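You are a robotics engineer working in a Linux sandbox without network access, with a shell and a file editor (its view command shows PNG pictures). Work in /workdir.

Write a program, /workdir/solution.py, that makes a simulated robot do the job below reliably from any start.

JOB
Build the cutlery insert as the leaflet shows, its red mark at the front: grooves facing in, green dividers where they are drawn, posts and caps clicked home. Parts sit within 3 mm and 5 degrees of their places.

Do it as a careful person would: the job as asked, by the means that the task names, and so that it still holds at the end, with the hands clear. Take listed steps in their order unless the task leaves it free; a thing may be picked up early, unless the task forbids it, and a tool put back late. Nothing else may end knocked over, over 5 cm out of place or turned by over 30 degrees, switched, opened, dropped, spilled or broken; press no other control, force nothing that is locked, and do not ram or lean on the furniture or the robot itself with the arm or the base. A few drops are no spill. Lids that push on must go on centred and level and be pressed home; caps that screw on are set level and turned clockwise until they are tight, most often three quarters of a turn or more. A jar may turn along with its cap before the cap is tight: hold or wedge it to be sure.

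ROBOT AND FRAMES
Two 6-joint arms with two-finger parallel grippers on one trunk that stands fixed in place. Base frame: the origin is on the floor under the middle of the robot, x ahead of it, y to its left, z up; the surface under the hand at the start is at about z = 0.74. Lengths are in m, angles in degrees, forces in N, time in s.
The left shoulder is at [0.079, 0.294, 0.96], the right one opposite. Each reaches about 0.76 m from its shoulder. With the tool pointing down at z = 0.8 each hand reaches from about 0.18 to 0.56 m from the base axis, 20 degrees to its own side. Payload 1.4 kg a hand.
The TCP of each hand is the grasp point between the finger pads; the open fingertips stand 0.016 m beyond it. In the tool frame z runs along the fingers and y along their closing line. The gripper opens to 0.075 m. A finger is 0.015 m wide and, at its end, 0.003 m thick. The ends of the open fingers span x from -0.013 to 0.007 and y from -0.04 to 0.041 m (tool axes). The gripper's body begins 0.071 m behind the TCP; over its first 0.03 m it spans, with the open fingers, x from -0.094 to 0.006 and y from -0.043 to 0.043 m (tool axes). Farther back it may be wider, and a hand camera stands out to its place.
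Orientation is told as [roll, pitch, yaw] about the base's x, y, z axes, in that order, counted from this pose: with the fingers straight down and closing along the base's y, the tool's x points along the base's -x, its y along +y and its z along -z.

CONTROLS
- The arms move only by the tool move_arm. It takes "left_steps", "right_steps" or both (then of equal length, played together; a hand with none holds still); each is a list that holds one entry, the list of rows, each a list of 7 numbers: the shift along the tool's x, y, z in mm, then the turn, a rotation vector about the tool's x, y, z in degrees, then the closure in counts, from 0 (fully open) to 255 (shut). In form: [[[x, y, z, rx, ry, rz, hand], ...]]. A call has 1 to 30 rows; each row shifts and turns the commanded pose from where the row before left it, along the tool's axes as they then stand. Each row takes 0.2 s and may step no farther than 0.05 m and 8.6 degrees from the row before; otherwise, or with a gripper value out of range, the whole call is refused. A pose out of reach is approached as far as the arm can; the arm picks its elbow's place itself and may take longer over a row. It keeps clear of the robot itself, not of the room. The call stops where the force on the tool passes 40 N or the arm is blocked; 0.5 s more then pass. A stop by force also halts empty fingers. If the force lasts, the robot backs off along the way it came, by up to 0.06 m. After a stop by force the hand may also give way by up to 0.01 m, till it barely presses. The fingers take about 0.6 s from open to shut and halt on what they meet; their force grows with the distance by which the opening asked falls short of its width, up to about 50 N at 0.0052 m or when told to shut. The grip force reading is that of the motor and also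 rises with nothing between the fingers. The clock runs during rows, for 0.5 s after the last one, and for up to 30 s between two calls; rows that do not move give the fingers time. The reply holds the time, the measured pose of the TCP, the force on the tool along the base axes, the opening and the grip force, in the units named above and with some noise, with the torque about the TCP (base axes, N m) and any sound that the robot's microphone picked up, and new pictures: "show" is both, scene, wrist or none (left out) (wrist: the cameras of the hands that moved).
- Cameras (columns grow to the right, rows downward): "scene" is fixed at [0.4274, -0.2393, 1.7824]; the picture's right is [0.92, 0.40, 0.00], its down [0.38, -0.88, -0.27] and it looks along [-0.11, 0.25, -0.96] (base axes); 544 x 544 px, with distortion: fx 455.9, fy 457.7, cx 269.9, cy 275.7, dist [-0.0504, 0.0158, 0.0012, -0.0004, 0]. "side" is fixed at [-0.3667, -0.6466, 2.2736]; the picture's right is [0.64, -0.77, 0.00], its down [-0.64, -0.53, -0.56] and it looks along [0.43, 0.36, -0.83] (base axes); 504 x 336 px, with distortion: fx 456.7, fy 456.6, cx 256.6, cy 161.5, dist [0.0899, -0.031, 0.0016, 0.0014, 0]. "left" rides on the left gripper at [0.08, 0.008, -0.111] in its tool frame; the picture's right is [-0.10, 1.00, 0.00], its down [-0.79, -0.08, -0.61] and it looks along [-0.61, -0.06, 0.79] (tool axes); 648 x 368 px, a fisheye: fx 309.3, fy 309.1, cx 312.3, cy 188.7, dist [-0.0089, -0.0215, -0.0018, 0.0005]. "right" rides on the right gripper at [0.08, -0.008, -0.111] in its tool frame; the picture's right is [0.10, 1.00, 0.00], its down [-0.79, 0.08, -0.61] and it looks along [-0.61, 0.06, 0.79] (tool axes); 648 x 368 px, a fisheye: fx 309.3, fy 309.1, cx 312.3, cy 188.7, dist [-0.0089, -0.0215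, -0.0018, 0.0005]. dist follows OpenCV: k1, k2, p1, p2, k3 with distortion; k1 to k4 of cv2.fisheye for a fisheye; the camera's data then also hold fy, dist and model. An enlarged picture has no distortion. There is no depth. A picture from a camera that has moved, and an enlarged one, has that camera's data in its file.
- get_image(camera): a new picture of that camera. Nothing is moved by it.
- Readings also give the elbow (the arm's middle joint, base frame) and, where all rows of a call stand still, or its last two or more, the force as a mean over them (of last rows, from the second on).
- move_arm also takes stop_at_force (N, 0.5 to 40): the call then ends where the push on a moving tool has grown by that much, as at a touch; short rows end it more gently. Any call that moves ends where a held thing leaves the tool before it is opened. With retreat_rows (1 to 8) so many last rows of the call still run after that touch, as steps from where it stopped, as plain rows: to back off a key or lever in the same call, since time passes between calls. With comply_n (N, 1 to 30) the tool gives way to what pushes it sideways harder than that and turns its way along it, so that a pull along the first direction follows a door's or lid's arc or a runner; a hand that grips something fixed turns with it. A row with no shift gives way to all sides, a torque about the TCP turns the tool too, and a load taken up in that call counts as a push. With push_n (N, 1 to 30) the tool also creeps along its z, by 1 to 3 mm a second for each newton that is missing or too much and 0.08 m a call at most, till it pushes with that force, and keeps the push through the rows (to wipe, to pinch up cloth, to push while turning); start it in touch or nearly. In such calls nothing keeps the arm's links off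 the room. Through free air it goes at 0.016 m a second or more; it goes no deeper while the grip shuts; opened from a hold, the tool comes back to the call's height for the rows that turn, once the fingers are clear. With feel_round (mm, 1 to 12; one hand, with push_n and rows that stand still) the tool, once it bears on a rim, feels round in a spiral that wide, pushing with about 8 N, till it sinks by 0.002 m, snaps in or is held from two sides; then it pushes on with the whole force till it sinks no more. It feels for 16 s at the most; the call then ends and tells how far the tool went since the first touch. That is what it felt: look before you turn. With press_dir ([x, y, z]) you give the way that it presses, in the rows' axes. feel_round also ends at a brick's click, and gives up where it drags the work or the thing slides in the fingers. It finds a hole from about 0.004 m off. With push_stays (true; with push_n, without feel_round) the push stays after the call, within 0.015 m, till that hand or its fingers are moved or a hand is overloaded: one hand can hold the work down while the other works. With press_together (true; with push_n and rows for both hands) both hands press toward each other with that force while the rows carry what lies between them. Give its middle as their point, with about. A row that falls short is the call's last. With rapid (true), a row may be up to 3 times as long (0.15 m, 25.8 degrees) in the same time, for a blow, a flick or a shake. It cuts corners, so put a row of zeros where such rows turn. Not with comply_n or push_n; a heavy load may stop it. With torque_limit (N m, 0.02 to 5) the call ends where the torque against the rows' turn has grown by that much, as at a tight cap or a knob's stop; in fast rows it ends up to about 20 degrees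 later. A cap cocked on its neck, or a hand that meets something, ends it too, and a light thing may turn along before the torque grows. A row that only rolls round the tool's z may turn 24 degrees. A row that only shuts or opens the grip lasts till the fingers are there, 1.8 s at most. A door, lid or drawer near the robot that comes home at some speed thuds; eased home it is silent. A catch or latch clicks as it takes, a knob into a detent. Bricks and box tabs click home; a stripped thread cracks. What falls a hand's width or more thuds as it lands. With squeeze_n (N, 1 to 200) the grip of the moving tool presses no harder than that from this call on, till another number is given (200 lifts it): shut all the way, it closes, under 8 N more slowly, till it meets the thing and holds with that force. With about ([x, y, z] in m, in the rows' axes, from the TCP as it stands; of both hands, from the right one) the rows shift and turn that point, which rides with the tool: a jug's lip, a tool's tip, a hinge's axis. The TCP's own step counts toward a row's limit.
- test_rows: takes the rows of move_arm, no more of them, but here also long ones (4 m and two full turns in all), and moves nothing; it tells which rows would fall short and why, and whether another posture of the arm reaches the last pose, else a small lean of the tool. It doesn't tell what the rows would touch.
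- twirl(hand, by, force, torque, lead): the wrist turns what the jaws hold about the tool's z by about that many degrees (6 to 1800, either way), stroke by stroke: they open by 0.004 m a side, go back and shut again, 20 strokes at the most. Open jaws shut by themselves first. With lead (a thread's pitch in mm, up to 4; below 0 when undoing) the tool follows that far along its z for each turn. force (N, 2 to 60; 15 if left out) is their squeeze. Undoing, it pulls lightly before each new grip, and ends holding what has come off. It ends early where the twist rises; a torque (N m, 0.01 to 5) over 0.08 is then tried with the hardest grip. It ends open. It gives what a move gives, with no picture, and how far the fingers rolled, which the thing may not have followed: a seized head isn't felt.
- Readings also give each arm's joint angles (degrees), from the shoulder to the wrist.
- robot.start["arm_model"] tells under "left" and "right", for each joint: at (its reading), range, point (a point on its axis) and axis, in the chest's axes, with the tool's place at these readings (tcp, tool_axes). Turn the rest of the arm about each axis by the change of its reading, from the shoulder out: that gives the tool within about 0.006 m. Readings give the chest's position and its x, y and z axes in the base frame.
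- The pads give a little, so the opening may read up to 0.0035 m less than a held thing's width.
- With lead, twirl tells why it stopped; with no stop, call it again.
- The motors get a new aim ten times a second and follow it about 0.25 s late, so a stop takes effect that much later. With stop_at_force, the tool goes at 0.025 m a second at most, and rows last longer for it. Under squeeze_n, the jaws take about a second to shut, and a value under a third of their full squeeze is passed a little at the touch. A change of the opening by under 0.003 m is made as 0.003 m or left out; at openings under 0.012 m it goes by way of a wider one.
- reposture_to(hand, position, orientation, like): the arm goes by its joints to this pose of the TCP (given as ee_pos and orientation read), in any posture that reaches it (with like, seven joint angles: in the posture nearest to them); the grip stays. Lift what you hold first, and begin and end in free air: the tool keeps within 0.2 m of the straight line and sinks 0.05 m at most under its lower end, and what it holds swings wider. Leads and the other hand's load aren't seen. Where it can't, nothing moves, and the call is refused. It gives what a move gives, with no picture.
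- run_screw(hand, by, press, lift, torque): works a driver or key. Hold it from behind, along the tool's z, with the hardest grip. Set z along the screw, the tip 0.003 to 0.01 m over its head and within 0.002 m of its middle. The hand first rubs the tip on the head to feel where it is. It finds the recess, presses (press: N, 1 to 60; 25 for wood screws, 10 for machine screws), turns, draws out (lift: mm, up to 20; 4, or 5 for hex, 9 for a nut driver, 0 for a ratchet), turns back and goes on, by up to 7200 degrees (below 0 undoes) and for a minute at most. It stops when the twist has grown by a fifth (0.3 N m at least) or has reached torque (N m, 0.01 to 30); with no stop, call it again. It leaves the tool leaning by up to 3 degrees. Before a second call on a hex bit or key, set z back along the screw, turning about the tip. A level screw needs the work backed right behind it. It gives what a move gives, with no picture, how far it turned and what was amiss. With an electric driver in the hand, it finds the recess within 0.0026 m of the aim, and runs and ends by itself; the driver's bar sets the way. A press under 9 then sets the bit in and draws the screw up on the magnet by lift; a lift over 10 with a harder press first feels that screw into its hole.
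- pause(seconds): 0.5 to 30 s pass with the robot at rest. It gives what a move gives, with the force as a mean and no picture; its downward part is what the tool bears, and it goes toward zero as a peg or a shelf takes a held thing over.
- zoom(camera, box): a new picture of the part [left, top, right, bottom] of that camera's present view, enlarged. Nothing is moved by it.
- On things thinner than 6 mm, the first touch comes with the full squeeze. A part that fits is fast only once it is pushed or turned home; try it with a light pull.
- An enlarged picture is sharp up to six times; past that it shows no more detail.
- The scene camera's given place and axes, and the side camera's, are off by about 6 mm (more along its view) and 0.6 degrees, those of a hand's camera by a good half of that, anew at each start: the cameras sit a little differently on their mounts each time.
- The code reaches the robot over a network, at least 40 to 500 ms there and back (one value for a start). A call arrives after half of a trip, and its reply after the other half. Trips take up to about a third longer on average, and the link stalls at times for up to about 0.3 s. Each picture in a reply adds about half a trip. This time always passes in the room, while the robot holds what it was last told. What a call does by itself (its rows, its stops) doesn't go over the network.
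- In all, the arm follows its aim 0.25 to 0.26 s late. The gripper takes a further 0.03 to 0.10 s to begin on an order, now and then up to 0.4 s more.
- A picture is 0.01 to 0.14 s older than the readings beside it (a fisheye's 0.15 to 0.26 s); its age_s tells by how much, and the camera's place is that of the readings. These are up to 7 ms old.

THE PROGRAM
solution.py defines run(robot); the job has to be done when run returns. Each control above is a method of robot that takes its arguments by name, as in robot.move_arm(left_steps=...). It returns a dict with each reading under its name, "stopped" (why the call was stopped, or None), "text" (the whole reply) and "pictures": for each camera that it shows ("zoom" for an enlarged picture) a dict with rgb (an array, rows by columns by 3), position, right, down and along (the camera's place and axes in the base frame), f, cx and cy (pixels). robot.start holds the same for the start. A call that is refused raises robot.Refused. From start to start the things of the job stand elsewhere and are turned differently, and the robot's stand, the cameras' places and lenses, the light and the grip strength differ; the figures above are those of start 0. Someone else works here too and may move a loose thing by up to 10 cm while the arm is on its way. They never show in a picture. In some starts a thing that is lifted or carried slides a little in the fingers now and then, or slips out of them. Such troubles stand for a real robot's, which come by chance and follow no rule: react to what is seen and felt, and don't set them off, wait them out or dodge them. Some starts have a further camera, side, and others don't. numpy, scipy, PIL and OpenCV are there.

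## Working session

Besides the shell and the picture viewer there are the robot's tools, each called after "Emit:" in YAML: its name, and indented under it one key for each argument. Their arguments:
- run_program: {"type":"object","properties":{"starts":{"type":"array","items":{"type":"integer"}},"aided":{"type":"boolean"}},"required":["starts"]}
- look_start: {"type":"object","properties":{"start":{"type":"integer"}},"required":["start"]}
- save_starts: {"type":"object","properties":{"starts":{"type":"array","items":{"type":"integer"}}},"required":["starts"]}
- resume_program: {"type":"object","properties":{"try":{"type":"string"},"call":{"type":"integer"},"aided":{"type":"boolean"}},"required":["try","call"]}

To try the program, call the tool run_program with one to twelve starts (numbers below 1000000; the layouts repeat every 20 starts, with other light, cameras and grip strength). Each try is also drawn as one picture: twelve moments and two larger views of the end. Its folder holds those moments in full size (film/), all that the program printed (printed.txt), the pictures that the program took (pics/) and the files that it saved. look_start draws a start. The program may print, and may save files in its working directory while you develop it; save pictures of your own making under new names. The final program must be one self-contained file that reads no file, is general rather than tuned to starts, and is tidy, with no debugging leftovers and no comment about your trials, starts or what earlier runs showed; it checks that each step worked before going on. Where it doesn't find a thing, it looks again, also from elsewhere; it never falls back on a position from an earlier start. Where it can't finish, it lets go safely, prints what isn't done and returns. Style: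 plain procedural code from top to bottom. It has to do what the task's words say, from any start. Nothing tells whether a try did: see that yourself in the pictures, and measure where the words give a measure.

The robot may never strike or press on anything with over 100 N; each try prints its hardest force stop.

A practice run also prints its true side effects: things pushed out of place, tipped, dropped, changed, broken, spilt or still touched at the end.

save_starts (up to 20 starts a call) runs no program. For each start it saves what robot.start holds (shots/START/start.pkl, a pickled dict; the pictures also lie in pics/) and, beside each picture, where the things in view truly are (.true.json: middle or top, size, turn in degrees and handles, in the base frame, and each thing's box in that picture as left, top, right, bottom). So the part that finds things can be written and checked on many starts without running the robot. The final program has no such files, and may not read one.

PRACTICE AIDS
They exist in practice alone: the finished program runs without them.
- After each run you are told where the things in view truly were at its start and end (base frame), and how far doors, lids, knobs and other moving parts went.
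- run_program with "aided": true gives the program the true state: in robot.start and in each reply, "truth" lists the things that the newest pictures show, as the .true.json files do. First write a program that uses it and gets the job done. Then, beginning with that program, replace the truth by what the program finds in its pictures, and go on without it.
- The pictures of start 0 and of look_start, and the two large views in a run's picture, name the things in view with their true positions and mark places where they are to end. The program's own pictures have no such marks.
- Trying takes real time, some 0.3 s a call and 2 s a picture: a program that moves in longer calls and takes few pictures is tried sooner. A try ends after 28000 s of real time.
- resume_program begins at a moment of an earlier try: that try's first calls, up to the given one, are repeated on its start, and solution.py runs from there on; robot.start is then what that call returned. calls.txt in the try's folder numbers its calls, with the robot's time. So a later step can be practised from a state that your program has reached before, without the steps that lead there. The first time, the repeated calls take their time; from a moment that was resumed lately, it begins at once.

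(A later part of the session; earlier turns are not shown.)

View /workdir/v/b.png

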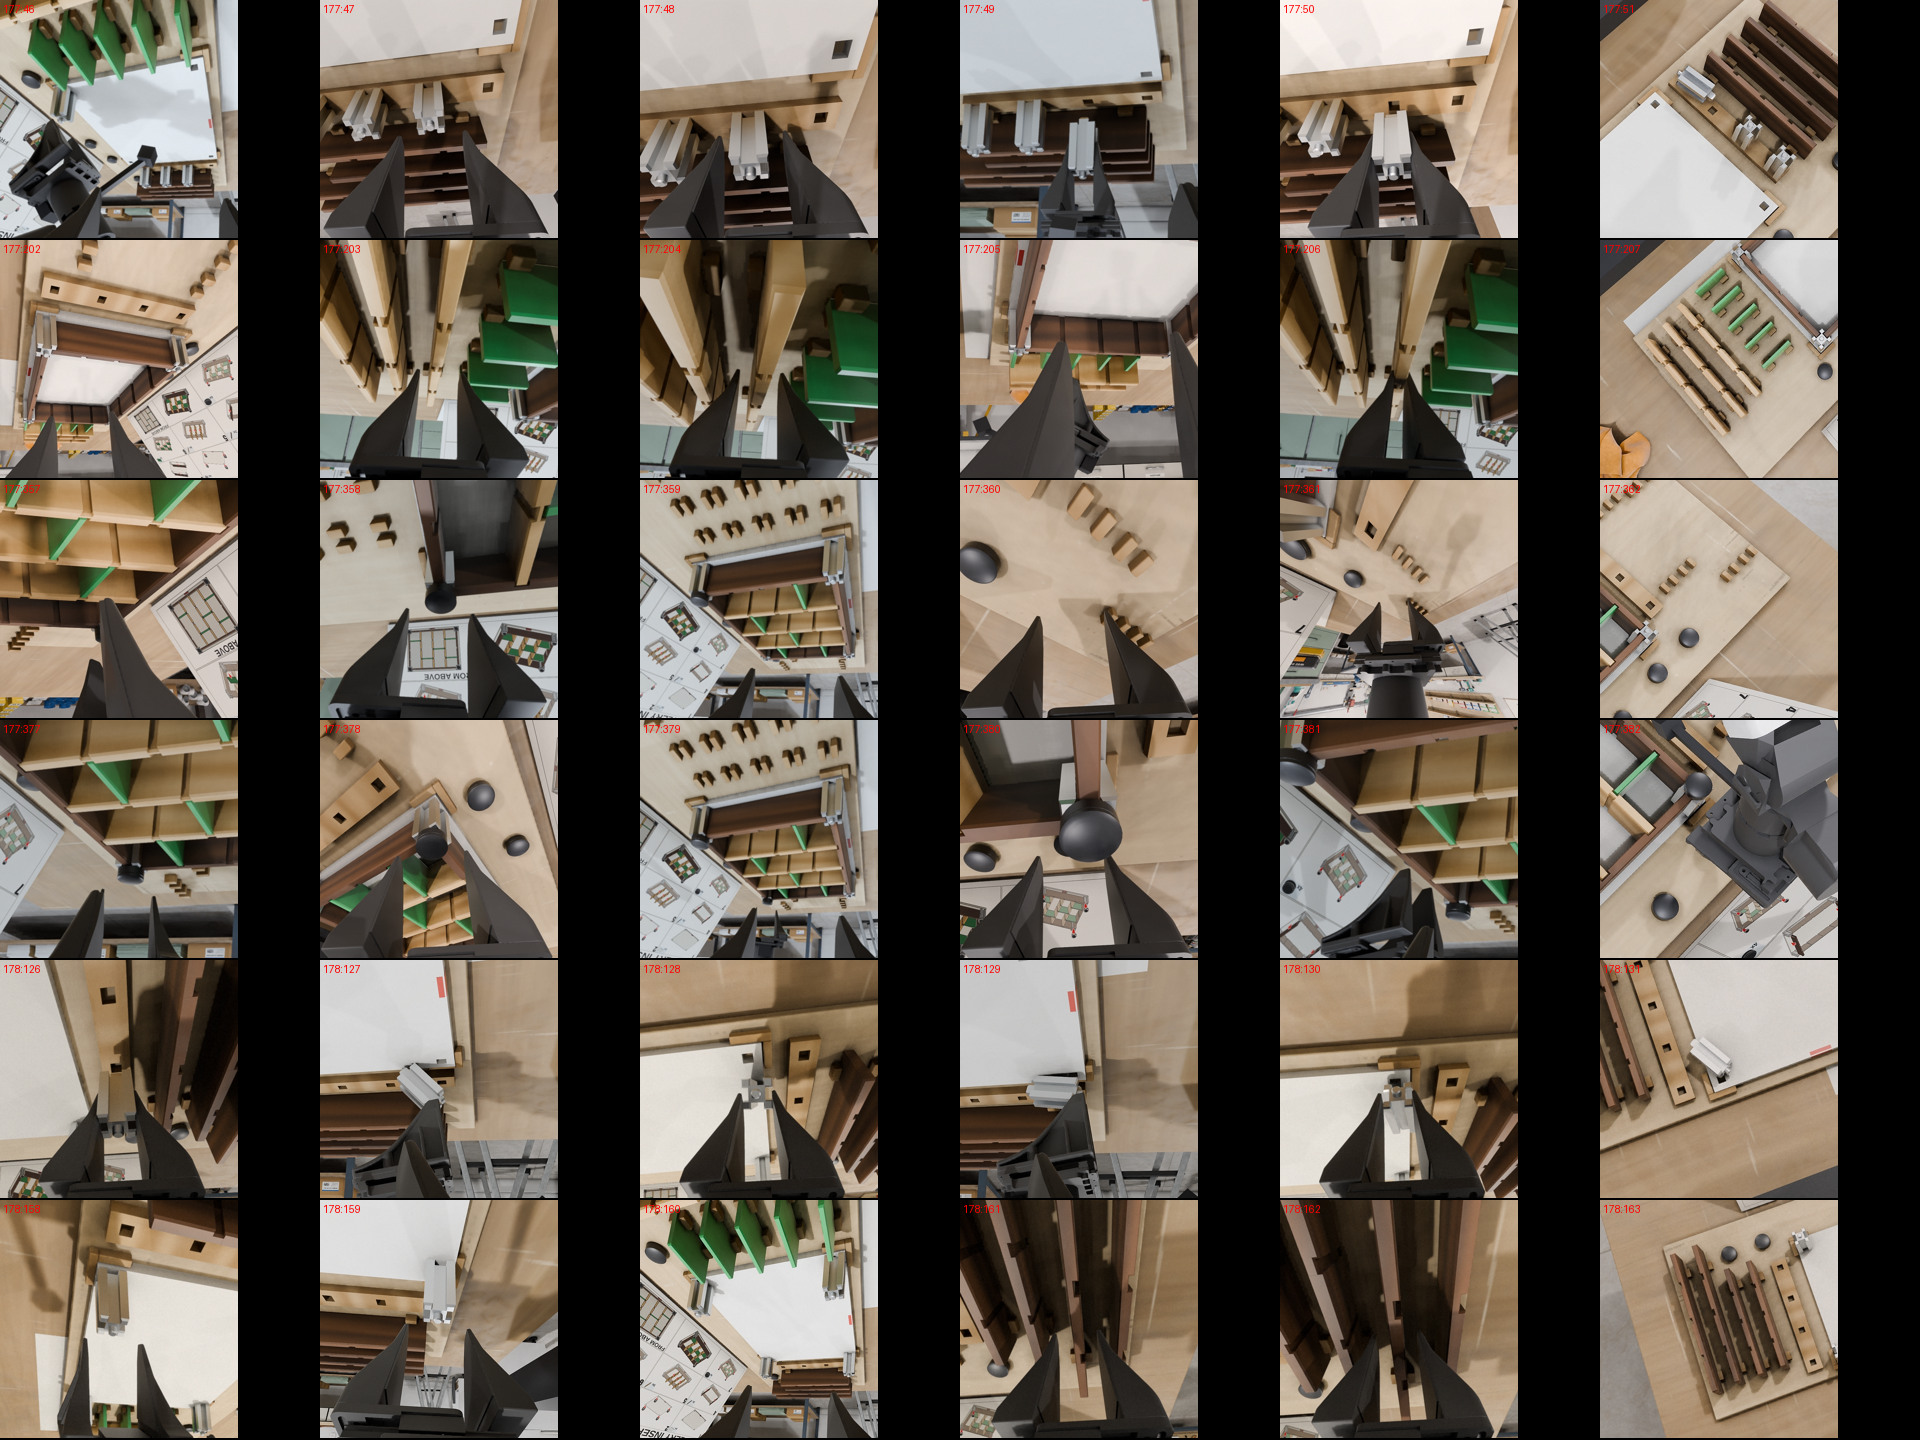

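View /workdir/v/a.png

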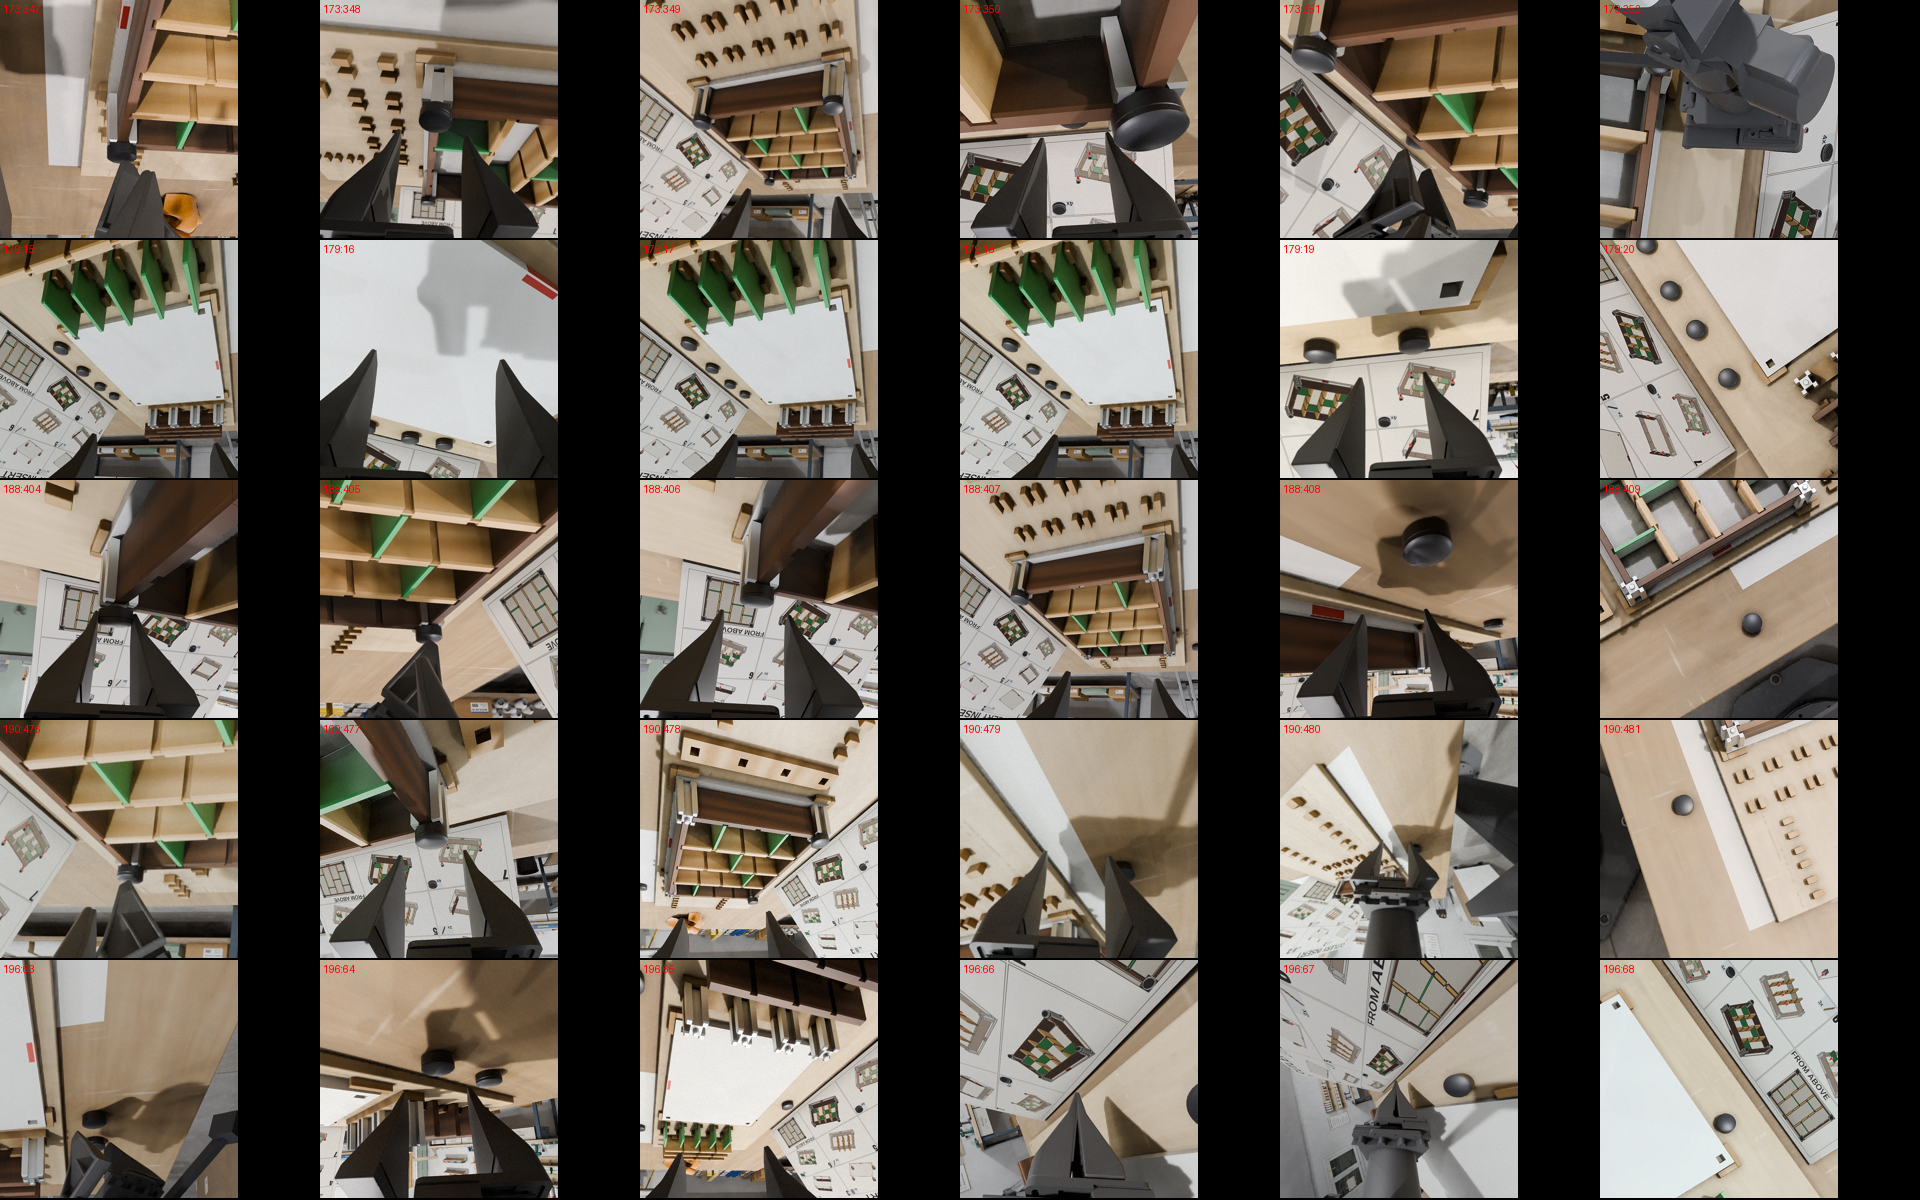

